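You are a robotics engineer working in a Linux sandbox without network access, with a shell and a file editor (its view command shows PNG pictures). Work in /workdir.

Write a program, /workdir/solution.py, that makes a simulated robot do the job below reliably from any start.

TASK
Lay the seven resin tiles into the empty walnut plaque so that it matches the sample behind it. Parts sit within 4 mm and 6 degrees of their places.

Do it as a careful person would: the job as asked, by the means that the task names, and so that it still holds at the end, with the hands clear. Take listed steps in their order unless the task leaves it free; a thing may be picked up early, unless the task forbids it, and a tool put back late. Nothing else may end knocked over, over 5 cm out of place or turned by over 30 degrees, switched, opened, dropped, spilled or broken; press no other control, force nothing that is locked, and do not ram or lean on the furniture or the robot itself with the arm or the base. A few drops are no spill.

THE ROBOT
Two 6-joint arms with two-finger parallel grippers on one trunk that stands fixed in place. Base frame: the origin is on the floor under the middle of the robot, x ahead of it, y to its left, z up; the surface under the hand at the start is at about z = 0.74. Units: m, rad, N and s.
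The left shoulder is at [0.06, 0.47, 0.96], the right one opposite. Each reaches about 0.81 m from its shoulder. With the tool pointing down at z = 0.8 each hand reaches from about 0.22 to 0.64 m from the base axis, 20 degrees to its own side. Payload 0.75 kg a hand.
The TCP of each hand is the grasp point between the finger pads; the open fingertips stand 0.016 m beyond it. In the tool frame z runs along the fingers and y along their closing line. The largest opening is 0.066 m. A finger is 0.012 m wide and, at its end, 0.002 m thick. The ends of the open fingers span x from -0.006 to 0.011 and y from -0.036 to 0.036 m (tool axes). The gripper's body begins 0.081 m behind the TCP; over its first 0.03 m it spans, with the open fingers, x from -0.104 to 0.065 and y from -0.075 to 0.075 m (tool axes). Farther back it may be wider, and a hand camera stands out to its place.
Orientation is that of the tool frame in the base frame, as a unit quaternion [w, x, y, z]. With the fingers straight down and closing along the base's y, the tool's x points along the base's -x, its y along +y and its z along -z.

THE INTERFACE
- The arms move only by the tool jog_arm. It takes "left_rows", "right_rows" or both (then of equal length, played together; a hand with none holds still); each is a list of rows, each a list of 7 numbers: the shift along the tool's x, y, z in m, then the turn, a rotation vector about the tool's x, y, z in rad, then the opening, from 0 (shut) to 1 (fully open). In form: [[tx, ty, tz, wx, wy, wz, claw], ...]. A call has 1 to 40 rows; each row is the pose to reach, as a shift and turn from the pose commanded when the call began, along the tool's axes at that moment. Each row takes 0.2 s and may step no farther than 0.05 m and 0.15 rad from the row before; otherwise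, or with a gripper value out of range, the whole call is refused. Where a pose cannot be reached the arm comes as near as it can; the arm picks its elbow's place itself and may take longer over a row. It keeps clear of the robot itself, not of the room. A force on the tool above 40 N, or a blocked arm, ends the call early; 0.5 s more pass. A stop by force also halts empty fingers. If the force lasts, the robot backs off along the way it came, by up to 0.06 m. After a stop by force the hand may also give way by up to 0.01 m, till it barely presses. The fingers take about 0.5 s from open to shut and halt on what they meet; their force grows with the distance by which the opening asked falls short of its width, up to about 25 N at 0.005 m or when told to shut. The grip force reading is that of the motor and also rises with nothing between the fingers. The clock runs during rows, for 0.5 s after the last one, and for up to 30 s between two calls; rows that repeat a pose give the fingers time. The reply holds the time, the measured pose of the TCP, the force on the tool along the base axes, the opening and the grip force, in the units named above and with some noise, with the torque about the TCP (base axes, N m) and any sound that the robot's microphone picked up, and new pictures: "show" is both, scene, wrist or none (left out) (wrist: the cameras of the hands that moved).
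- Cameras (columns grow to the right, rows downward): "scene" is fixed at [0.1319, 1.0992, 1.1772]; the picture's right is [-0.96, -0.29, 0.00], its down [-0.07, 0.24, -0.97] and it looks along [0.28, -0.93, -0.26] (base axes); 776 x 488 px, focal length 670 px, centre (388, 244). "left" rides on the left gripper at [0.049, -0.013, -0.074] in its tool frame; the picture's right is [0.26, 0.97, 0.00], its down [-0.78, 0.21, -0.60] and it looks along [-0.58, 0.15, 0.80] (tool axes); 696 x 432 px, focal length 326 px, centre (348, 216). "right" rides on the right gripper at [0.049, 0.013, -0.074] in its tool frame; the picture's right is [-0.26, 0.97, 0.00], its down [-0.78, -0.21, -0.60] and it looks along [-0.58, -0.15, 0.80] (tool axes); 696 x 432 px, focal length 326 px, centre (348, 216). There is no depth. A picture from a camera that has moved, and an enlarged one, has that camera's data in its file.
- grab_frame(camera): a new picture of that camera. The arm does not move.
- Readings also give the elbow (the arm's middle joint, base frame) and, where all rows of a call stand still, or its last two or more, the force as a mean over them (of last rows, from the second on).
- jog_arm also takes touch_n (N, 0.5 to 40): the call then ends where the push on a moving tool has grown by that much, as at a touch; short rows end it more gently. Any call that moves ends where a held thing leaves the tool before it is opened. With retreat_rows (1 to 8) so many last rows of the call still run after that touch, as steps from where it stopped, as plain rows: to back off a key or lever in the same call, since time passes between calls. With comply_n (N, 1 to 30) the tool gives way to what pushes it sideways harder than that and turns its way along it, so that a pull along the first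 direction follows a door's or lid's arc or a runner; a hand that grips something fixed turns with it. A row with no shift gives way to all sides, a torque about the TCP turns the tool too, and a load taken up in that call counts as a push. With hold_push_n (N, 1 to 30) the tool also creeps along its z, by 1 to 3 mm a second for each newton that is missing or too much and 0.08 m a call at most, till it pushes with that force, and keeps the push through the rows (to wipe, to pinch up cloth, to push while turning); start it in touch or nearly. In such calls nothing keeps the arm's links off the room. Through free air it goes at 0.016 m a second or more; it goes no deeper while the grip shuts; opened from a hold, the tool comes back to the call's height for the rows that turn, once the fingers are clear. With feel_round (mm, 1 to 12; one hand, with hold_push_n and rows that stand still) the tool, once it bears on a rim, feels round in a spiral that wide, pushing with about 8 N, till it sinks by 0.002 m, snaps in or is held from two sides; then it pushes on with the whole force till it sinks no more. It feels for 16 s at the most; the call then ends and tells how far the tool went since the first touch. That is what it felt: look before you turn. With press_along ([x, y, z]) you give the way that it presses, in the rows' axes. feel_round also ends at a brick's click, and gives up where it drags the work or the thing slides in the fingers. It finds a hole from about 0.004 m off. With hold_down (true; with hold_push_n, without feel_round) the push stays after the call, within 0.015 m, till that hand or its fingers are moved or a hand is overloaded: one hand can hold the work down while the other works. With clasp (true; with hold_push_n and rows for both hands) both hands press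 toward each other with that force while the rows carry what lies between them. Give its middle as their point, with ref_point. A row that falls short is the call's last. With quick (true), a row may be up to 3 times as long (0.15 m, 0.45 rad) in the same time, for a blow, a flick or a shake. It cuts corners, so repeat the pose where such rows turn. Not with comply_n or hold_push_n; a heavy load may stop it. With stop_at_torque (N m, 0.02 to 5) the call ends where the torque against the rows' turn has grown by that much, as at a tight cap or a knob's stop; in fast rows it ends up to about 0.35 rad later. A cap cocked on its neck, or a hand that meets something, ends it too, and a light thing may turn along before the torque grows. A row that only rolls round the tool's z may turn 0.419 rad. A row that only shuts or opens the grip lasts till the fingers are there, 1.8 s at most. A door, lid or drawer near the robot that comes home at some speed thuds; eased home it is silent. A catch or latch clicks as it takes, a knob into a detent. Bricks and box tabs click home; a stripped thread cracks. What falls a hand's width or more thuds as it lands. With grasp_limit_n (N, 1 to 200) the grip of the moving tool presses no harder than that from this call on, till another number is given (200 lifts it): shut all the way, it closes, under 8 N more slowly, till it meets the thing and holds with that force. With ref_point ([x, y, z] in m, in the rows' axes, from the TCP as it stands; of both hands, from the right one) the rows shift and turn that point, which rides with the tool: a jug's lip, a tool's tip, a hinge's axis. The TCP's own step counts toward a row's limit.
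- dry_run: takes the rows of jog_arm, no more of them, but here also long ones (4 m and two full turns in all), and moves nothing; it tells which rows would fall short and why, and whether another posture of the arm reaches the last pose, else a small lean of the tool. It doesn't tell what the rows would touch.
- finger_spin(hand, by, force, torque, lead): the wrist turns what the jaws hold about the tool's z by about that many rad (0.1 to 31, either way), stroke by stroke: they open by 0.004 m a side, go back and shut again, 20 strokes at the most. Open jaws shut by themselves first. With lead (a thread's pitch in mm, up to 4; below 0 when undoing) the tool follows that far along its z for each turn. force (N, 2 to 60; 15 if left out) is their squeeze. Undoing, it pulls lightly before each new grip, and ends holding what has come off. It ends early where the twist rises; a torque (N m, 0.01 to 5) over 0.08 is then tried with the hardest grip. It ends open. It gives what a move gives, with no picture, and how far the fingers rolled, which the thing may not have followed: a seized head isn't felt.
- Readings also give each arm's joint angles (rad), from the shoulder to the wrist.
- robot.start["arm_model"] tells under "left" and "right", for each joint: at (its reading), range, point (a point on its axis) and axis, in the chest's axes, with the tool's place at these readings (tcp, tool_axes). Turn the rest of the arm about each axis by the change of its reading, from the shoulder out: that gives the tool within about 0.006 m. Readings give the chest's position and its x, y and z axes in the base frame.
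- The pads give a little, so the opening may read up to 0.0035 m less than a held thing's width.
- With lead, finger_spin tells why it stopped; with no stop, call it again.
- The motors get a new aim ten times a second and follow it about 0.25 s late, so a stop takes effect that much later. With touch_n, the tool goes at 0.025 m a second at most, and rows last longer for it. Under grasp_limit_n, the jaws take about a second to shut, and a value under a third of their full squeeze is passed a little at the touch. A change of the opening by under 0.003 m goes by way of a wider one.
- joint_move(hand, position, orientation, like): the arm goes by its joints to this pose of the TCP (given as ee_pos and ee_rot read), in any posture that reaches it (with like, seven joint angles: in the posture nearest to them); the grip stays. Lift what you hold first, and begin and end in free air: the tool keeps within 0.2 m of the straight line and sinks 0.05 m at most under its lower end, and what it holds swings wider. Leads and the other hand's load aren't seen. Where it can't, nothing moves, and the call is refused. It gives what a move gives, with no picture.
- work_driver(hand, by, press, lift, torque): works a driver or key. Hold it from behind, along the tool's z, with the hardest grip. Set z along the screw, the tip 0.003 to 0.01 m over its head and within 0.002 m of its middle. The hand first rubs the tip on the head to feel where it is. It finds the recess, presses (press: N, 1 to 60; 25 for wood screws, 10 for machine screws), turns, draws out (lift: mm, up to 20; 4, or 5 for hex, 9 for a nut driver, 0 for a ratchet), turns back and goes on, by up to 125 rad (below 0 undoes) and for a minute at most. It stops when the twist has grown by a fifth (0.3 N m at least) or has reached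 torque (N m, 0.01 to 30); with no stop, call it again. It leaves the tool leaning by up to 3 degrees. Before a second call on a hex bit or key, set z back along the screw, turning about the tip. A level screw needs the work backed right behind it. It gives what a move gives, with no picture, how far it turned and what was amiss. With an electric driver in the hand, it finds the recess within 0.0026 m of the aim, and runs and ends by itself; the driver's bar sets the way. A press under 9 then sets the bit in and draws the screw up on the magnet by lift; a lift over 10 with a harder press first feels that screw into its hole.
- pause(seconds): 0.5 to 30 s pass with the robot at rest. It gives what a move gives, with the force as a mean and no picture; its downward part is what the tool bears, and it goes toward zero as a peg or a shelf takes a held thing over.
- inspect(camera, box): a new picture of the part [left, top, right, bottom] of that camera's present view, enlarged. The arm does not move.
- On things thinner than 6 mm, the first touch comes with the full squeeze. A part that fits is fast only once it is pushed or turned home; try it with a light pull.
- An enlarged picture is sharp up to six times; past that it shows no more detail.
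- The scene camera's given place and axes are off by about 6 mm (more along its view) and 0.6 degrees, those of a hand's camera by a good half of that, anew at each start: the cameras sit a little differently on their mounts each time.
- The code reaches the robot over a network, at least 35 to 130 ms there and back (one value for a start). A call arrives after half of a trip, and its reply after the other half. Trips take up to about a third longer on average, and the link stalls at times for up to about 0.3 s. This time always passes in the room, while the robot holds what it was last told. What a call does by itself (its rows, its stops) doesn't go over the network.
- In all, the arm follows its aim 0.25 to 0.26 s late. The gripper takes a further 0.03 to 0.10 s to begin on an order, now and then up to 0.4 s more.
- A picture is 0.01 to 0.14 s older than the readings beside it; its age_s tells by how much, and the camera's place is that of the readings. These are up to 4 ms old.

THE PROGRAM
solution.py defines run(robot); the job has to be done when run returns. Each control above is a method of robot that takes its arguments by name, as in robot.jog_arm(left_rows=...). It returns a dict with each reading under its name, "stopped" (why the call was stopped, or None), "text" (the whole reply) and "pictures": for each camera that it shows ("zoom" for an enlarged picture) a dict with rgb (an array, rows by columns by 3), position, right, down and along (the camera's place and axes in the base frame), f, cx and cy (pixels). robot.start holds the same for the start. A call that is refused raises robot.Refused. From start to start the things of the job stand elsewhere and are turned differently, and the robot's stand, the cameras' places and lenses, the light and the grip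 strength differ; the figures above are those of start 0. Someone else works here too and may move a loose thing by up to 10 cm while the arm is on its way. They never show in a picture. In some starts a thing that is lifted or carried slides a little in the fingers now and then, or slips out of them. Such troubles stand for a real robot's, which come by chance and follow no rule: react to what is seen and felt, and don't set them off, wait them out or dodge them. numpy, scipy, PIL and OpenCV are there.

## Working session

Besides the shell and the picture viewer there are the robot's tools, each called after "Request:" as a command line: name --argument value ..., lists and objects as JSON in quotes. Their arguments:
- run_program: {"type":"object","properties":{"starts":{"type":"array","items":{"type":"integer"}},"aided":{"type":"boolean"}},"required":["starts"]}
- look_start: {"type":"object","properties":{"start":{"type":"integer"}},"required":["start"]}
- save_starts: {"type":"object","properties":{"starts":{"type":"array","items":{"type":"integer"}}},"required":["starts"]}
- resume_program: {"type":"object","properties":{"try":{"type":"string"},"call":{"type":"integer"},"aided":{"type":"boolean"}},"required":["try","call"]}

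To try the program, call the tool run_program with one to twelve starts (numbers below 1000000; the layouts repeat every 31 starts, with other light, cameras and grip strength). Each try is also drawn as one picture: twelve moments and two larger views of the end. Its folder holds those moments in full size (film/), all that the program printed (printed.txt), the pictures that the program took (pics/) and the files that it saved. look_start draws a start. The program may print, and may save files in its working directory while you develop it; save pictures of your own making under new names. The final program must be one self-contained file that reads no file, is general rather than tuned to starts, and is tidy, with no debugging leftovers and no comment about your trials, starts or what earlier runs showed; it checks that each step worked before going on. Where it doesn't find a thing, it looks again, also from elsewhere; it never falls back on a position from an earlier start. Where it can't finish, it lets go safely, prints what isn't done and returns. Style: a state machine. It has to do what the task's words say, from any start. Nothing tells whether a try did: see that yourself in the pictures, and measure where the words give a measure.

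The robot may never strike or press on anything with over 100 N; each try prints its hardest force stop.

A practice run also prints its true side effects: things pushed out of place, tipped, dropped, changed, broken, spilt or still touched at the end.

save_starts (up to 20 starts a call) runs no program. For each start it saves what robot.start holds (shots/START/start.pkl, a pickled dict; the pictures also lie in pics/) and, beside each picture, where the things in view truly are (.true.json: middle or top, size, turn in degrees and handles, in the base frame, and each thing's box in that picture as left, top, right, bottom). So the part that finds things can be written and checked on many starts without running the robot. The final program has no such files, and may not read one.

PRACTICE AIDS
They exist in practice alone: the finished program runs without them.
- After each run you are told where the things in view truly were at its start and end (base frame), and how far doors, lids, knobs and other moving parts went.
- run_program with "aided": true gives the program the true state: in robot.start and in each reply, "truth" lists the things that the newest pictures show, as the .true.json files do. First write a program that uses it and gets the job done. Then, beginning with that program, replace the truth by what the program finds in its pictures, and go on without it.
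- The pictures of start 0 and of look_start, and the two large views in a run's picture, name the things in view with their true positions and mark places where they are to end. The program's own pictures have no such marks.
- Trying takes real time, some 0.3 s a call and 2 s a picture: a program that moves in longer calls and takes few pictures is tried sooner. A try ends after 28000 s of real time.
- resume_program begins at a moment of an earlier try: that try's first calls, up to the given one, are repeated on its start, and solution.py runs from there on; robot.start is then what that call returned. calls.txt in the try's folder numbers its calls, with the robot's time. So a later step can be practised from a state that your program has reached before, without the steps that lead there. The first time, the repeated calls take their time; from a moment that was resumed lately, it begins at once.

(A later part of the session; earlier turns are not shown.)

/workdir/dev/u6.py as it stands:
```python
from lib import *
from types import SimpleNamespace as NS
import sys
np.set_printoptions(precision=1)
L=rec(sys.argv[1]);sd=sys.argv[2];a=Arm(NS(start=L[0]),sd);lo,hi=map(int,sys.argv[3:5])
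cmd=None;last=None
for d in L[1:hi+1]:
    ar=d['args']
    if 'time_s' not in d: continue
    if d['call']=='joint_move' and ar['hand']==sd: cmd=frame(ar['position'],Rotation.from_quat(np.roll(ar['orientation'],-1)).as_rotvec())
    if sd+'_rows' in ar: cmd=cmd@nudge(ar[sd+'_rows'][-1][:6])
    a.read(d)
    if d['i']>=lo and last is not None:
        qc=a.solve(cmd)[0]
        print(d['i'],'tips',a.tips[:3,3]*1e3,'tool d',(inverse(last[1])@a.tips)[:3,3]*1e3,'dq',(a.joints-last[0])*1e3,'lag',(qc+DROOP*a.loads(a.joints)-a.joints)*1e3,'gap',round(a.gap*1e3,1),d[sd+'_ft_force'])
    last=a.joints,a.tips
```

View /tmp/a.png

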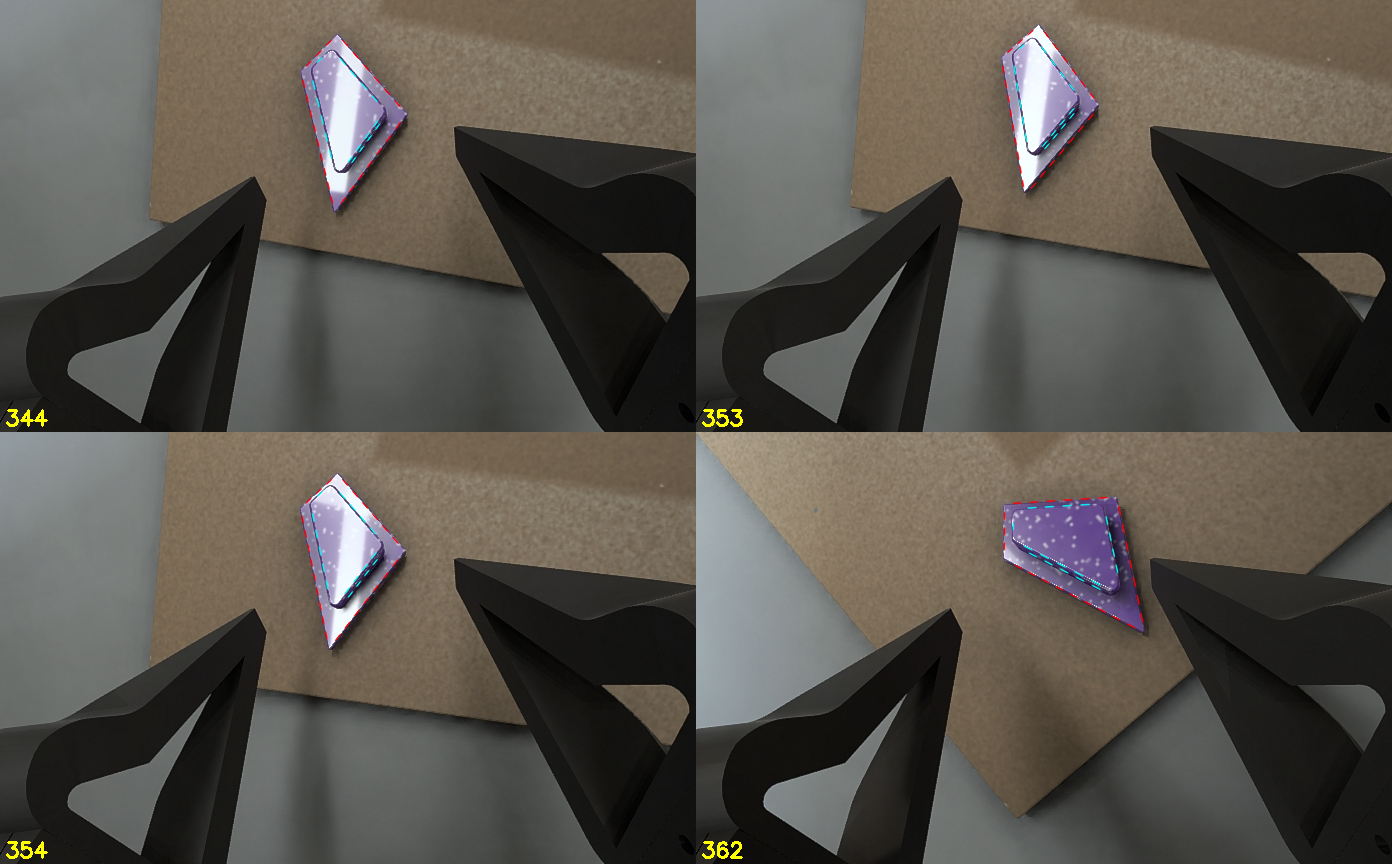

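```bash
cd /workdir/dev; grep -h "put_down>" ../runs/01[56]*/out.txt | awk '{print $7}' | sort -n | awk '{a[NR]=$1} END{print NR, a[1],a[2],a[int(NR*.1)],a[int(NR/2)],a[int(NR*.9)],a[NR-1],a[NR]}'; python u6.py 016_start111 right 244 251 | cut -c1-200 | sed 's/  */ /g'; echo; python u6.py 015_start102 right 268 280 | cut -c1-200 | sed 's/  */ /g'; for s in 111 119 114 117; do echo == $s; grep "seated True\|inspect>plan\|slide>" ../runs/016_start$s/out.txt | grep -B1 -A2 "seated True" | cut -d' ' -f3- | cut -c1-130; done
```

```text
91 -1.9 -1.1 -0.5 0.2 0.8 1.3 1.9
244 tips [558.3 -86.3 807.6] tool d [-77.5 92.6 10.8] dq [ -80.8 78.8 70.9 353.6 -598.8 816.1] lag [ 2.4 19.2 -0.8 -1.4 2.3 -4.7] gap 65.9 [-2.1, -1.3, 3.5]
245 tips [555.8 -67.2 780.2] tool d [ 0. -3.2 33.3] dq [ 31.5 82.3 -68.3 0.2 -22.6 21.6] lag [ 6.4 20.7 -16.6 -8.5 6.5 7.7] gap 44.7 [-15.2, -9.9, 3.0]
246 tips [558.9 -60.3 771.2] tool d [ 0.6 2.9 11.3] dq [ 7.7 41.8 -51.7 -3.2 -0.1 6.7] lag [ 11.9 24. -14.4 -12.1 2.3 12.5] gap 44.9 [-14.7, -9.7, 5.2]
247 tips [559.1 -60.2 770.4] tool d [-0.4 0.1 0.7] dq [ 1.5 4.8 -9.6 -9.3 5.7 11.3] lag [10.4 19.3 1.7 -2.8 -3.7 1.2] gap 44.9 [-14.1, -10.0, 4.1]
248 tips [559.3 -59.4 770.6] tool d [0.7 0.3 0.3] dq [ 1.8 -1.3 2.1 -1.3 -6.2 -5.3] lag [ 11.5 -6.6 10.9 4.4 -3.6 -10.3] gap 44.9 [18.0, 8.7, -4.2]
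249 tips [559.5 -58.2 770.4] tool d [0.9 0.1 0.8] dq [ -1. 0.2 5.1 15.3 -7.8 -14.4] lag [13.6 19.9 11.4 -6.9 2.8 3. ] gap 44.7 [8.5, 3.1, 6.1]
250 tips [556.8 -69.1 780.3] tool d [ -3.2 -2.4 -14.4] dq [-13.7 -49.4 62.6 2.2 2.5 -13.2] lag [-3.9 -8.7 0.7 -3.7 11. -4.6] gap 44.7 [18.1, 10.4, -5.0]
251 tips [553.6 -94.4 811.9] tool d [ -2.7 -2.4 -40.4] dq [ -38.3 -104.8 94.2 -2.3 44.3 -23.1] lag [ -5.1 -11.2 0.3 -3.6 0.2 -5.7] gap 66.0 [16.6, 9.5, -4.8]

268 tips [559.1 -84.6 802.6] tool d [-3.4 1. 5.1] dq [-0.2 12.5 -3. 3.7 -9.5 -6.4] lag [-9.6 8.3 8.4 -1.2 1.3 -3.8] gap 65.7 [3.1, 3.4, 3.1]
269 tips [564.3 -71. 784.1] tool d [ 0.2 5.3 23. ] dq [ 18.6 77.2 -90.5 -10.4 -6.3 32.7] lag [ -0.6 3.4 12.4 4. -13.5 -6. ] gap 45.0 [-16.6, -9.7, 2.4]
270 tips [563.4 -61.2 774.2] tool d [ 2.1 -1. 13.8] dq [ 14.5 32.2 -26.5 8.5 -18.6 -1.2] lag [-1.2 5.9 3.6 0.9 -9.3 0.1] gap 45.0 [-17.1, -9.8, 5.0]
271 tips [564.4 -61. 773.9] tool d [-0.1 1. 0.3] dq [ -0.8 -2.8 9.2 7.7 -13. -3.5] lag [-10.2 -14. 8.3 -8.8 3.7 3.5] gap 44.7 [9.8, 6.9, -4.3]
272 tips [563.1 -61. 774.5] tool d [ 0.4 -1.3 -0.5] dq [ 1.4 0.4 -5.6 -7.5 10.8 1.5] lag [-4.7 9. -0.9 -8.5 2.1 6.7] gap 44.4 [-13.7, -7.3, 3.4]
273 tips [563.5 -61.5 774.1] tool d [-0.6 0.4 0. ] dq [-0.9 0.9 -0.5 0. -0.1 7.2] lag [-11.1 9.3 13.8 -9.8 -0.9 3.1] gap 44.6 [-6.8, -3.1, 5.3]
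274 tips [563.1 -61.8 773.9] tool d [-0.3 -0.4 0. ] dq [-0. 0. 0. -1.2 2. 3.4] lag [-11.1 9.3 13.8 -8.6 -2.9 -0.3] gap 36.2 [-5.4, -2.4, 3.5]
275 tips [562.6 -62.1 774.1] tool d [-0.2 -0.5 -0.3] dq [ -1.8 -10.8 26.6 18.6 -19.4 -15.3] lag [-15.7 -12. 9.8 -13.5 -0.9 5.5] gap 36.2 [16.1, 10.2, -3.0]
276 tips [562.8 -62.5 773.6] tool d [-0.6 0.2 0.1] dq [-0.1 -1.2 3.4 -1.1 -3.5 0.1] lag [-17.8 0.2 3. -17.4 3.6 11.2] gap 36.2 [3.0, 2.4, -0.1]
277 tips [562.4 -62.6 773.8] tool d [ 0. -0.4 -0.2] dq [ 0.1 0.3 -1.8 -1.8 3.7 1.4] lag [-6.3 -2.6 8. -4. -3. -2.2] gap 36.2 [-3.0, -1.6, -0.3]
278 tips [563.4 -63.8 774.7] tool d [-0.4 1.1 -1.5] dq [-2.5 -0.2 -3.5 -2.2 4.5 1.7] lag [-3.8 -2.4 11.5 -1.9 -7.5 -3.9] gap 44.4 [-3.3, -2.4, 0.1]
279 tips [561.5 -75.7 782.5] tool d [ -4.9 -1.7 -13.4] dq [-16.9 -40.2 51.2 1.8 11.3 -15.9] lag [-10.8 -23.5 11.6 -4.7 0.6 -3.7] gap 44.4 [15.6, 9.0, -5.5]
280 tips [ 561.1 -102. 816.5] tool d [ -1.1 -0.3 -42.9] dq [ -40.9 -109.4 96.7 -4.2 34.6 -26.2] lag [-10. -18.4 3.1 -6.3 2.2 0.2] gap 65.8 [18.6, 8.0, -4.8]
== 111
inspect>plan bl(1.0,0.7,0.1) or(-0.7,-0.9,0.4) te(0.4,0.7,-0.4) gr(-1.2,2.7,0.0)
plan>approach == green right FINAL c4.9 h90 l36 w36.7 room 2.4 seated True
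inspect>plan bl(1.3,0.9,0.2) or(-0.7,1.9,-0.4) te(0.5,0.8,-0.3) gr(-0.8,2.8,-0.8)
plan>approach == green right FINAL c5.4 h12 l30 w43.2 room 2.2 seated True
slide>release off 0.3 1.3 0.1 0.5 -0.3 0.9
inspect>plan bl(1.3,0.9,0.2) or(-0.7,1.9,-0.4) te(0.4,0.6,-0.5) gr(0.2,1.6,2.0)
plan>approach == orange right FINAL c3.4 h-0 l12 w31.9 room 1.0 seated True
slide>release off -0.8 -1.5 0.4 0.2 -0.3 -0.1
inspect>plan bl(0.8,0.7,0.6) or(-0.8,-1.3,0.0) te(0.5,0.6,-0.3) gr(0.2,1.3,1.7)
--
inspect>plan bl(1.5,1.1,-0.1) or(-0.7,-1.2,0.1) te(0.6,0.7,-0.3) gr(0.3,1.4,1.9) pi(-0.2,-0.5,0.1)
plan>approach == green right FINAL c5.1 h-0 l24 w43.2 room 2.4 seated True
slide>release off 1.2 -0.9 -0.3 0.0 -0.1 0.1
inspect>plan bl(1.3,1.0,-0.2) or(-0.7,-1.3,0.2) te(0.5,0.6,-0.3) gr(1.2,0.2,0.0) pi(-0.2,-0.5,-0.0)
--
inspect>plan bl(0.6,0.7,-0.2) or(-0.9,-1.2,0.1) te(0.5,0.8,0.3) gr(1.2,-1.2,-0.0) pi(-0.4,-0.4,-0.0) pu(-1.8,-0.3,0.9)
plan>approach == purple right FINAL c6.4 h62 l39 w26.4 room 1.7 seated True
slide>release off 1.1 0.5 0.5 0.4 -0.0 0.3
inspect>plan bl(1.4,0.8,-0.1) or(-0.9,-1.3,0.0) te(0.6,1.0,0.4) gr(-1.5,-1.4,0.0) pi(-0.1,-0.4,0.1) pu(0.8,1.5,-0.5)
plan>approach == purple right FINAL c6.4 h62 l39 w26.4 room 1.8 seated True
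slide>release off 1.0 -0.0 1.0 0.2 -0.4 0.1
inspect>plan bl(0.7,0.8,-0.2) or(-0.9,-1.4,0.3) te(0.6,0.9,0.3) gr(-1.5,-1.0,-0.3) pi(-0.2,-0.4,-0.1) pu(0.7,0.9,1.0)
== 119
inspect>plan bl(-0.5,0.9,0.3) or(1.1,2.7,-0.4)
plan>approach == orange right FINAL c3.8 h10 l24 w31.8 room 4.0 seated True
slide>release off -1.6 -0.3 0.5 0.5 -0.1 -0.3
inspect>plan bl(-0.7,0.8,0.2) or(-0.4,-0.3,1.6)
--
inspect>plan bl(4.0,0.8,-0.0) or(0.2,-1.0,0.1) te(1.2,-4.9,-0.2) gr(0.5,-0.5,0.9) pi(-0.7,0.4,0.3)
plan>approach == blue left FINAL c3.0 h0 l6 w43.4 room 1.0 seated True
slide>release off -0.8 1.5 0.4 -0.4 -0.4 -0.3
inspect>plan bl(-1.0,1.1,0.1) or(0.0,-0.9,0.0) te(0.9,-5.8,0.2) gr(0.2,-0.4,0.9) pi(-0.9,-0.1,0.4)
plan>approach == teal left FINAL c3.3 h0 l18 w43.4 room 3.1 seated True
slide>release off 0.8 0.1 0.0 -0.3 -0.2 -0.8
inspect>plan bl(-1.1,1.2,0.3) or(0.2,-0.9,0.1) te(0.4,0.0,-0.7) gr(0.5,-0.4,1.0) pi(-0.8,-0.1,0.5)
plan>approach == teal left FINAL c3.3 h0 l18 w43.4 room 3.1 seated True
slide>release off 0.8 -0.1 0.4 -0.5 -0.1 -0.2
inspect>plan bl(-1.0,1.1,0.3) or(0.2,-0.9,0.1) te(1.0,-0.6,-0.3) gr(0.5,-0.5,0.9) pi(-0.8,-0.1,0.4)
--
inspect>plan bl(-1.2,1.3,0.1) or(0.2,-0.9,0.1) te(0.6,1.2,0.1) gr(0.5,-0.5,0.6) pi(-1.1,-0.3,0.2) pu(1.3,-0.8,0.5) wh(2.6,1.4,0.5)
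plan>approach == white left FINAL c3.5 h-0 l24 w33.8 room 2.1 seated True
slide>release off 0.2 0.8 0.2 0.1 -0.3 0.3
inspect>plan bl(-0.9,1.3,0.1) or(0.4,-1.0,0.0) te(1.0,1.2,0.2) gr(0.5,-0.2,0.6) pi(-1.0,-1.8,0.2) pu(1.1,-0.7,0.2) wh(-3.1,1.9,0.1
plan>approach == white left FINAL c3.5 h-0 l24 w33.8 room 2.0 seated True
slide>release off -0.1 -0.5 -0.1 0.2 -0.1 -0.2
inspect>plan bl(-1.0,1.3,0.1) or(0.4,-1.0,0.2) te(0.8,1.3,0.0) gr(0.5,-0.2,0.6) pi(-1.0,-1.7,0.2) pu(1.2,-0.6,0.3) wh(0.9,-0.7,-0.
== 114
inspect>plan bl(-0.9,1.1,0.2) or(0.2,-0.5,-0.0) te(-2.2,-6.3,0.4)
plan>approach == teal left FINAL c4.5 h0 l24 w43.4 room 3.0 seated True
slide>release off 0.6 0.4 0.1 -0.3 0.1 -0.6
inspect>plan bl(-0.8,1.0,0.4) or(0.1,-0.5,-0.1) te(0.9,-0.4,-0.3)
--
inspect>plan bl(-0.6,0.9,0.5) or(-0.4,3.8,1.1) te(0.6,-0.5,-0.3) gr(1.0,-0.9,0.2)
plan>approach == orange right FINAL c3.8 h-0 l24 w31.9 room 1.5 seated True
slide>release off -0.8 -1.5 0.4 0.3 -0.5 -0.0
inspect>plan bl(-0.6,0.8,0.5) or(-0.7,-1.2,0.1) te(0.7,-0.6,-0.3) gr(1.3,-0.7,-0.1)
--
inspect>plan bl(-0.9,1.1,0.2) or(-0.9,-1.0,-0.0) te(0.8,-0.3,-0.3) gr(1.1,-0.4,0.0) pi(-0.5,-0.2,0.6)
plan>approach == teal left FINAL c4.4 h0 l18 w43.4 room 3.0 seated True
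slide>release off 1.5 0.8 0.4 -0.6 -0.2 -0.4
inspect>plan bl(-0.9,1.2,0.4) or(-0.9,-0.9,-0.0) te(0.7,1.0,-0.3) gr(1.0,-0.3,0.1) pi(-0.4,-0.1,0.7)
--
inspect>plan bl(-1.1,1.3,-0.0) or(-0.9,-1.0,0.1) te(0.8,1.2,0.1) gr(0.9,-0.7,-0.2) pi(-0.6,-0.2,0.5) pu(-1.5,0.3,-0.4)
plan>approach == purple left FINAL c9.7 h0 l39 w37.2 room 1.7 seated True
slide>release off 1.6 -0.4 -0.6 -0.1 0.1 -0.1
inspect>plan bl(-1.1,1.2,-0.0) or(-0.9,-1.0,-0.0) te(0.6,1.1,-0.3) gr(0.9,-0.9,-0.2) pi(-0.6,-0.3,0.5) pu(0.3,1.6,-0.2)
plan>approach == purple left FINAL c9.8 h0 l39 w37.2 room 1.7 seated True
slide>release off 1.1 0.5 -0.4 0.0 0.2 -0.5
inspect>plan bl(-0.6,1.2,-0.1) or(-0.8,-1.0,0.1) te(0.9,1.3,-0.0) gr(1.0,-0.9,0.1) pi(-0.6,-0.5,0.5) pu(0.8,0.8,-0.8)
== 117
inspect>plan bl(-0.8,1.0,0.2) or(-4.7,9.0,-1.5)
plan>approach == orange right FINAL c3.4 h10 l12 w31.8 room 4.0 seated True
slide>release off 0.2 -0.8 0.2 -0.1 -0.2 0.4
inspect>plan bl(-1.1,0.9,0.1) or(0.4,0.6,1.3)
--
inspect>plan bl(-1.1,0.9,0.2) or(0.1,0.5,0.9) te(0.5,0.5,0.1) gr(0.2,0.3,-0.6)
plan>approach == orange right FINAL c3.4 h10 l6 w31.8 room 1.3 seated True
slide>release off -1.4 -1.6 0.5 0.2 -0.3 -0.0
inspect>plan bl(-0.9,0.8,0.2) or(-0.5,-1.2,0.3) te(0.6,0.4,0.3) gr(1.2,0.7,0.3)
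inspect>plan bl(-0.9,1.4,0.1) or(-0.7,-0.8,0.3) te(0.6,0.9,0.3) gr(1.5,1.2,0.5) pi(1.2,1.7,0.1)
plan>approach == green right FINAL c3.9 h12 l24 w43.2 room 1.7 seated True
slide>release off 0.8 -0.1 -0.1 -0.0 0.1 0.6
inspect>plan bl(-1.0,0.8,0.1) or(-0.7,-1.3,0.1) te(0.6,0.3,0.1) gr(0.5,0.5,1.2) pi(1.1,1.5,-0.2)
plan>approach == green right FINAL c3.9 h12 l24 w43.2 room 1.7 seated True
slide>release off 0.8 -1.5 0.2 0.1 0.1 0.2
inspect>plan bl(-0.9,0.8,0.0) or(-0.7,-1.4,0.1) te(0.7,0.3,0.0) gr(0.9,-1.2,0.7) pi(1.2,1.5,-0.2)
--
inspect>plan bl(-0.8,0.9,-0.1) or(-0.7,-1.3,0.0) te(0.5,0.8,0.4) gr(0.5,-1.2,-0.5) pi(1.1,1.5,-0.0) pu(1.3,0.9,0.0)
plan>approach == pink right FINAL c4.6 h10 l18 w52.6 room 1.9 seated True
slide>release off -1.3 -0.1 0.1 -0.0 -0.5 -0.0
inspect>plan bl(-0.6,1.0,0.0) or(-0.5,-1.4,0.2) te(0.5,0.4,0.5) gr(0.7,-1.0,0.0) pi(-0.9,-0.7,0.1) pu(1.4,0.4,0.3)
```

```bash
cd /workdir; ls; cat build.sh; wc -l src/*; ls dev
```

```text
__pycache__
build.sh
dev
pics
runs
shots
solution.py
src
start0
#!/bin/sh
cd /workdir
cat src/p*.py > solution.py
[ "$1" = final ] || cat dev/trace.py dev/rec.py >> solution.py
python -m pyflakes solution.py 2>/dev/null; python -m py_compile solution.py
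  206 src/p1_geometry.py
  203 src/p2_vision.py
  257 src/p3_arm.py
  138 src/p4_plan.py
  465 src/p5_job.py
 1269 total
ba18.pkl
base.py
c1.py
c2.py
c3.py
c4.py
cal.py
cal18.pkl
cal18b.pkl
drop.py
ed.py
f1.py
f2.py
io_.py
job1.py
job2.py
lib.py
mont.py
rec.py
show.py
src_014
src_015
sum.sh
t1.pkl
t1.py
t2.py
t3.py
t4.py
t5.py
t6.pkl
t6.py
t7.py
trace.py
truths.pkl
u1.py
u10.py
u11.py
u12.py
u2.py
u3.py
u4.py
u5.py
u6.py
u7.py
u8.pkl
u8.py
u9.py
w1.py
w2.py
w3.py
w4.py
w5.py
w6.py
w7.py
```

```bash
cd /workdir; cat src/p1_geometry.py
```

```text
"""Lay seven resin tiles into the walnut plaque so that it matches the sample."""
import itertools
from dataclasses import dataclass

import cv2
import numpy as np
from scipy.ndimage import gaussian_filter1d
from scipy.spatial.transform import Rotation

MM = 1e-3
DEG = np.pi / 180


# ---------------------------------------------------------------- geometry

def frame(shift=(0, 0, 0), turn=(0, 0, 0)):
    """A 4x4 pose from a shift and a rotation vector."""
    pose = np.eye(4)
    pose[:3, :3] = cv2.Rodrigues(np.array(turn, float))[0]
    pose[:3, 3] = shift
    return pose


def flat(x, y, z, yaw=0.0):
    return frame((x, y, z), (0, 0, yaw))


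def nudge(vector):
    return frame(vector[:3], vector[3:])


def as_vector(pose):
    return np.r_[pose[:3, 3], Rotation.from_matrix(pose[:3, :3]).as_rotvec()]


def inverse(pose):
    return np.linalg.inv(pose)


def moved(pose, points):
    """Points in the frame that `pose` is given in; many poses give a set of points each."""
    if pose.ndim > 2:
        return points @ np.swapaxes(pose[..., :3, :3], -1, -2) + pose[..., None, :3, 3]
    return np.asarray(points) @ pose[:3, :3].T + pose[:3, 3]


def shifted(pose, shift):
    pose = pose.copy()
    pose[..., :3, 3] += shift
    return pose


def raised(pose, height):
    return shifted(pose, (0, 0, height))


def backed_off(pose, distance):
    return pose @ frame((0, 0, -distance))


def levelled(pose, z):
    return flat(*pose[:2, 3], z, yaw_of(pose))


def yaw_of(pose):
    return np.arctan2(pose[1, 0] - pose[0, 1], pose[0, 0] + pose[1, 1])


def tilt_of(pose):
    return np.arccos(np.clip(pose[..., 2, 2], -1, 1))


def adjoint(pose):
    """Maps a small motion given in the frame `pose` to the frame that `pose` is given in."""
    out = np.zeros((6, 6))
    out[:3, :3] = out[3:, 3:] = pose[:3, :3]
    out[:3, 3:] = np.cross(pose[:3, 3], pose[:3, :3].T).T
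    return out


def spread(across, up, tilt, yaw):
    """Covariance of a pose, from standard deviations in mm and degrees; `across` and `tilt` may be pairs."""
    return np.diag(np.r_[np.ones(2) * across * MM, up * MM, np.ones(2) * tilt * DEG, yaw * DEG] ** 2)


def carried_over(pose, covariance):
    """A covariance given in the frame `pose`, in the frame that `pose` is given in."""
    return adjoint(pose) @ covariance @ adjoint(pose).T


def unit(vectors):
    return vectors / (np.linalg.norm(vectors, axis=-1, keepdims=True) + 1e-12)


def normals(polygon):
    """Outward normals of the sides of a counter-clockwise polygon."""
    return unit((np.roll(polygon, -1, 0) - polygon)[:, ::-1] * (1, -1))


def inset(polygon, distance):
    after = normals(polygon)
    before = np.roll(after, 1, 0)
    return polygon - distance * (after + before) / (1 + (after * before).sum(1, keepdims=True))


def rounded(polygon, radius):
    after = normals(polygon)
    before = np.roll(after, 1, 0)
    arcs = np.stack([before, unit(before + after), after], 1)
    return (inset(polygon, radius)[:, None] + radius * arcs).reshape(-1, 2)


def rectangle(x0, x1, y0, y1):
    return np.array([(x1, y1), (x0, y1), (x0, y0), (x1, y0)], float)


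def at_height(polygon, z):
    return np.c_[polygon, np.full(len(polygon), z)]


def grid(xs, ys, z):
    return np.stack(np.meshgrid(xs, ys, z), -1)[:, :, 0]


def prism(polygon, bottom, top):
    """A convex solid as rows (normal, offset) of its faces."""
    out = normals(polygon)
    return np.vstack([np.c_[at_height(out, 0), (out * polygon).sum(1)], (0, 0, 1, top), (0, 0, -1, -bottom)])


def outside(solid, points):
    """About how far the points lie outside a convex solid."""
    return (points @ solid[:, :3].T - solid[:, 3]).max(-1)


def pieces(start, end, length, trim=0.0):
    """A straight edge, less `trim` at either end, cut into short pieces."""
    full = np.linalg.norm(end - start)
    count = int(round((full - 2 * trim) / length))
    marks = start + unit(end - start) * np.linspace(trim, full - trim, max(count, 0) + 1)[:, None]
    return np.stack([marks[:-1], marks[1:]], 1)


def ring(polygon, z, length, trim):
    corners = at_height(polygon, z)
    return np.vstack([pieces(a, b, length, trim) for a, b in zip(corners, np.roll(corners, -1, 0))])


# ---------------------------------------------------------------- the parts

@dataclass
class Shape:
    """What a thing looks like, in its own frame."""
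    edges: np.ndarray           # short pieces of its straight edges
    solids: list                # convex solids that make it up
    tint: tuple = (0, 0, 0)     # weights on log RGB that rate it above its background


TABLE_Z = 0.74
BOARD_Z = TABLE_Z + 9 * MM
RIM_Z = BOARD_Z + 17.7 * MM
POCKET_DEPTH = 6.3 * MM
SEAT_Z = RIM_Z - 4.8 * MM       # the underside of a tile that lies in the pocket
PLAQUE_OUTLINE = rectangle(-82, 82, -110, 110) * MM
POCKET = rectangle(-57, 57, -85, 85) * MM
NAME_PLATE = rectangle(-77.5, -61.5, -45, 45) * MM
PLAQUE = Shape(
    np.vstack([ring(PLAQUE_OUTLINE, 0, 12 * MM, 4 * MM), ring(NAME_PLATE, 1 * MM, 12 * MM, 2 * MM),
               ring(POCKET, 0, 10 * MM, 3 * MM), ring(POCKET, -POCKET_DEPTH, 10 * MM, 3 * MM)]),
    [prism(np.array([PLAQUE_OUTLINE[i - 1], PLAQUE_OUTLINE[i], POCKET[i], POCKET[i - 1]]), -POCKET_DEPTH, 0)
     for i in range(4)])
BOARD = rectangle(-125, 405, -370, 370) * MM
SAMPLE_FACE = frame((230 * MM, 0, 105 * MM), (0, -60 * DEG, 0))
# The room that the sample on its easel takes up, in the plaque's frame.
EASEL = Shape(None, [prism(rectangle(155, 330, -130, 130) * MM, -30 * MM, 70 * MM),
                     prism(rectangle(180, 330, -130, 130) * MM, 0, 190 * MM)])

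# A tile is a thin foot with a smaller raised block on it.
FOOT_HEIGHT = 5.6 * MM
TILE_HEIGHT = 16.5 * MM
BLOCK_INSET = 6.8 * MM
BLOCK_RADIUS = 3 * MM
HALF_SEAM = 0.5 * MM
# In the order of laying: corners in the pattern (mm to the right and up), tint, hue in degrees, least saturation.
PATTERN_SIZE = np.array([168, 112])
PATTERN = {
    "blue": ([(0, 0), (58, 0), (58, 44), (0, 66)], (-0.5, -0.5, 1), -115, 0.15),
    "orange": ([(128, 0), (168, 0), (168, 70), (118, 56)], (1, -0.2, -0.8), 66, 0.45),
    "teal": ([(0, 66), (58, 44), (58, 112), (0, 112)], (-1, 0.9, 0.1), -152, 0.15),
    "green": ([(118, 56), (168, 70), (168, 112), (106, 112)], (-0.6, 1, -0.4), 154, 0.12),
    "pink": ([(58, 0), (128, 0), (118, 56), (58, 24)], (0.6, -1, 0.6), -4, 0.12),
    "purple": ([(58, 88), (118, 56), (106, 112), (58, 112)], (0.1, -1, 0.9), -57, 0.15),
    "white": ([(58, 24), (118, 56), (58, 88)], (-0.25, 0, 0.9), None, 0),
}


def tile_geometry(name):
    corners, tint = PATTERN[name][:2]
    outline = inset((np.array(corners) - PATTERN_SIZE / 2)[:, ::-1] * (MM, -MM), HALF_SEAM)
    middle = outline.mean(0)
    foot = outline - middle
    block = rounded(inset(foot, BLOCK_INSET), BLOCK_RADIUS)
    shape = Shape(np.vstack([ring(foot, 0, 7 * MM, 2 * MM), ring(foot, FOOT_HEIGHT, 7 * MM, 2 * MM),
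                             ring(block, FOOT_HEIGHT, 7 * MM, MM), ring(block, TILE_HEIGHT, 7 * MM, MM)]),
                  [prism(foot, 0, FOOT_HEIGHT), prism(block, FOOT_HEIGHT, TILE_HEIGHT)], tint)
    return middle, foot, block, shape
```

```bash
cd /workdir; cat src/p2_vision.py
```

```text
# ---------------------------------------------------------------- vision

def finger_shape(gap):
    """The outline of both fingers as their camera sees it, in the fingertips' frame."""
    front, back = np.array([4.9 * MM, gap / 2 - 0.2 * MM, 0]), np.array([-4.9 * MM, gap / 2 - 0.2 * MM, 0])
    outer = front + (0, 2.1 * MM, 0)
    edges = np.vstack([pieces(outer, outer + 30 * MM * FINGER_OUTER, 4 * MM, MM), pieces(front, back, 2 * MM, MM),
                       pieces(back, back + 44 * MM * FINGER_INNER, 5 * MM, MM)])
    return Shape(np.vstack([edges, edges * (1, -1, 1)]), [])


FINGER_OUTER = np.array([0.202, 0.440, -1])
FINGER_INNER = np.array([-0.358, 0.101, -1])
FINGER_HULLS = [np.array(points) * MM for points in (
    [(5, 0, 0), (5, 2, 0), (-5, 0, 0), (17, 28.5, -60), (-36, 8.5, -86), (-36, 45, -86)],
    [(20, 9, -50), (20, 27, -46), (14, 36, -46), (20, 9, -70), (20, 36, -70), (-30, 9, -80), (-30, 50, -60)])]


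def cast(origin, rays, solids):
    """Distance along each ray to the first face that it meets, and a number for that face."""
    distance, face = np.full(rays.shape[:-1], np.inf), np.full(rays.shape[:-1], -1)
    for index, solid in enumerate(solids):
        slope = rays @ solid[:, :3].T + 1e-12
        reach = (solid[:, 3] - solid[:, :3] @ origin) / slope
        entries = np.where(slope < 0, reach, -np.inf)
        enter, leave = entries.max(-1), np.where(slope > 0, reach, np.inf).min(-1)
        hit = (enter < leave) & (leave > 0) & (enter < distance)
        distance[hit], face[hit] = enter[hit], 100 * index + entries.argmax(-1)[hit]
    return distance, face


def contrast(difference):
    """The size of an RGB difference; a change of colour counts more than one of brightness."""
    return np.sqrt(difference.mean(-1) ** 2 + 9 * difference.var(-1))


@dataclass
class Match:
    """A shape laid over pictures."""
    pose: np.ndarray
    information: np.ndarray = None      # how tightly the pictures pin the pose, in the shape's frame
    pieces: int = 0                     # edge pieces that should show
    support: float = 0.0                # the share of them that do

    @property
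    def merit(self):
        return self.support * self.pieces / (self.pieces + 4)


class View:
    """One picture of a hand's camera, and the camera's pose."""

    def __init__(self, picture, pose, grey=(0, 0, 0)):
        self.rgb, self.pose, self.focal, self.grey = picture["rgb"], pose, picture["f"], np.array(grey)
        self.centre = np.array([picture["cx"], picture["cy"]]) - 0.5
        self.levels = self.rgb.astype(np.float32)
        self.free = np.zeros(self.rgb.shape[:2], np.uint8)
        self.free[3:-3, 3:-3] = 1

    def mask_fingers(self, tips, gap):
        hidden = np.zeros_like(self.free)
        for hull, side in itertools.product(FINGER_HULLS, (-1, 1)):
            pixels = self.project(moved(tips, (hull + (0, gap / 2, 0)) * (1, side, 1)))
            cv2.fillConvexPoly(hidden, cv2.convexHull(pixels.round().astype(np.int32)), 1)
        self.free[cv2.dilate(hidden, np.ones((7, 7))) > 0] = 0

    def project(self, points):
        local = (points - self.pose[:3, 3]) @ self.pose[:3, :3]
        return self.centre + self.focal * local[..., :2] / np.maximum(local[..., 2:], MM)

    def rays(self, pixels):
        local = np.concatenate([(pixels - self.centre) / self.focal, np.ones_like(pixels[..., :1])], -1)
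        return unit(local) @ self.pose[:3, :3].T

    def is_free(self, pixels):
        spots = np.clip(pixels.round(), 0, np.array(self.free.shape[::-1]) - 1).astype(int)
        return self.free[spots[..., 1], spots[..., 0]] > 0

    def colours(self, pixels):
        spots = pixels.astype(np.float32).reshape(len(pixels), -1, 2)
        levels = cv2.remap(self.levels, spots, None, cv2.INTER_LINEAR, borderMode=cv2.BORDER_REPLICATE)
        return levels.reshape(*pixels.shape[:-1], 3)

    def chroma(self, pixels):
        """Colours as complex numbers, with the hue as their angle and the saturation as their size."""
        red, green, blue = np.moveaxis(np.log((self.colours(pixels) + 8) / (self.grey + 8)), -1, 0)
        return (red - green) / np.sqrt(2) + 1j * (red + green - 2 * blue) / np.sqrt(6)

    def sees(self, points, others):
        """Whether the points are in the picture, with nothing in front of them."""
        pixels = self.project(points)
        clear = self.is_free(pixels)
        depth = np.linalg.norm(points - self.pose[:3, 3], axis=-1)
        for shape, pose in others:
            clear[clear] = self.meet(pixels[clear], shape, pose)[0] > depth[clear] - 2 * MM
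        return clear

    def meet(self, pixels, shape, pose):
        back = inverse(pose)
        return cast(moved(back, self.pose[:3, 3]), self.rays(pixels) @ pose[:3, :3], shape.solids)

    def visible_edges(self, shape, pose, others):
        """The edge pieces that should show, each with the side (+1, -1, 0: none) on which the shape ends."""
        points = moved(pose, shape.edges)
        ends = self.project(points)
        across = unit((ends[:, 1] - ends[:, 0])[:, ::-1] * (1, -1))
        around = ends[:, :, None] + np.array([-3, 3])[:, None] * across[:, None, None]
        beside = ends.mean(1)[:, None] + np.array([-2.5, -0.2, 0.2, 2.5])[:, None] * across[:, None]
        depth = np.linalg.norm(points - self.pose[:3, 3], axis=2)
        keep = self.is_free(around).all((1, 2))
        distance, face = self.meet(beside, shape, pose)
        side = (face[:, 2] < 0).astype(int) - (face[:, 1] < 0)
        keep &= distance[:, 1:3].min(1) > depth.mean(1) - 2 * MM
        clear = face[:, [0, 3]] == face[:, [1, 2]]
        if any(shape.tint):
            clear |= side[:, None] == (1, -1)
        keep &= clear.all(1)
        for other, other_pose in others:
            keep[keep] = (self.meet(around[keep], other, other_pose)[0] > depth[keep, :, None] - 2 * MM).all((1, 2))
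        return np.flatnonzero(keep), side[keep]

    def edge_candidates(self, edges, side, tint, pose, radius):
        """The strongest steps in colour across each edge piece: their offsets in pixels, and strengths."""
        ends = self.project(moved(pose, edges))
        across = unit((ends[:, 1] - ends[:, 0])[:, ::-1] * (1, -1))
        offsets = np.arange(-2 * radius - 4, 2 * radius + 5) / 2
        along = ends[:, :1] + np.linspace(0, 1, 7)[:, None] * (ends[:, 1:] - ends[:, :1])
        pixels = along[:, None] + offsets[:, None, None] * across[:, None, None]
        profile = np.sort(self.colours(pixels), axis=2)[:, :, 1:5].mean(2)
        level = gaussian_filter1d(profile, 6, axis=1, mode="nearest")
        slope = 2 * gaussian_filter1d(profile, 1.4, axis=1, order=1, mode="nearest")
        size = contrast(slope)
        relative = slope / (level + 25)
        step = contrast(relative)
        strength = step ** 2 / (step ** 2 + 0.025 ** 2)
        if any(tint):
            fall = -side[:, None] * (relative @ tint)
            strength *= np.where(side[:, None] == 0, 0.6, 0.35 + 0.65 * np.clip(fall / 0.03, 0, 1))
        before, here, after = size[:, :-2], size[:, 1:-1], size[:, 2:]
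        peak = (here > before) & (here >= after) & self.is_free(pixels[:, 1:-1, 3])
        places = offsets[1:-1] + 0.25 * peak * (after - before) / np.maximum(2 * here - before - after, 1e-6)
        strength = strength[:, 1:-1] * peak
        best = np.argsort(-strength, axis=1)[:, :9]
        strength = np.take_along_axis(strength, best, 1)
        strength[:, 3 + radius // 6:] = -1
        return np.take_along_axis(places, best, 1), strength

    def edge_motion(self, edges, pose):
        """Pixels that each edge piece moves across itself for a small motion of its shape."""
        ends = self.project(moved(pose, edges))
        across = unit((ends[:, 1] - ends[:, 0])[:, ::-1] * (1, -1))
        middle = moved(pose, edges.mean(1))
        pull = np.stack([((self.project(middle + 1e-5 * axis) - self.project(middle)) * across).sum(1) / 1e-5
                         for axis in pose[:3, :3].T], 1)
        return np.c_[pull, np.cross(edges.mean(1), pull)]

    def evidence(self, shape, pose, covariance, others, widest):
        """For each edge piece that should show: how it moves, the steps near it, and what it could score."""
        seen, side = self.visible_edges(shape, pose, others)
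        if len(seen) < 6:
            return None
        motion = self.edge_motion(shape.edges[seen], pose)
        doubt = np.sqrt(((motion @ covariance) * motion).sum(1))
        radius = int(np.clip(3 * doubt.mean() + 2, 4, widest))
        places, strength = self.edge_candidates(shape.edges[seen], side, shape.tint, pose, radius)
        return motion, doubt, places, strength, np.where((side == 0) & any(shape.tint), 0.6, 1)


def fit(views, shape, guess, covariance, others=(), starts=48):
    """Find the pose near `guess` at which the shape's edges lie on edges of the pictures."""
    pose, stiffness = guess, inverse(covariance)
    scatter = np.random.default_rng(0).normal(size=(starts, 6)) @ np.linalg.cholesky(covariance).T
    scatter[0] = 0
    for widest in (40, 8, 4):
        evidence = list(filter(None, (view.evidence(shape, pose, covariance, others, widest) for view in views)))
        if not evidence:
            return Match(guess)
        motion, doubt, places, strength, full = map(np.concatenate, zip(*evidence))
        places, strength = places[:, strength.max(0) >= 0], strength[:, strength.max(0) >= 0].clip(0)
        radius = np.clip(3 * doubt.mean() + 2, 4, widest)
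        noise = 0.6 + 0.15 * MM * np.linalg.norm(motion[:, :3], axis=1)
        so_far = as_vector(inverse(guess) @ pose)
        trials = scatter * min(1.2, radius / (2.5 * doubt.mean()))
        for blur in np.geomspace(max(radius / 4, 1.2), 1, 7):
            miss = (places - (trials @ motion.T)[:, :, None]) / (blur * noise[:, None])
            vote = strength * np.exp(-0.5 * miss ** 2)
            vote /= (vote.sum(2, keepdims=True) + 0.2) * blur * noise[:, None] ** 2
            information = (motion.T * vote.sum(2)[:, None]) @ motion
            drive = (vote * places).sum(2) @ motion - stiffness @ so_far
            trials = np.linalg.solve(information + stiffness, drive[:, :, None])[:, :, 0]
        miss = (places - (trials @ motion.T)[:, :, None]) / noise[:, None]
        score = (strength * np.exp(-0.5 * miss ** 2)).max(2).sum(1)
        best = np.argmax(score - 0.3 * (((trials + so_far) @ stiffness) * (trials + so_far)).sum(1))
        pose = pose @ nudge(trials[best])
    return Match(pose, information[best], len(full), score[best] / full.sum())


def refit(views, shape, guess, narrow, wide, others=()):
    """Fit with little doubt and with much, and believe the second only if it is clearly better."""
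    near, far = fit(views, shape, guess, narrow, others), fit(views, shape, guess, wide, others, starts=200)
    return far if far.merit > near.merit + 0.06 / np.sqrt(len(views)) else near
```

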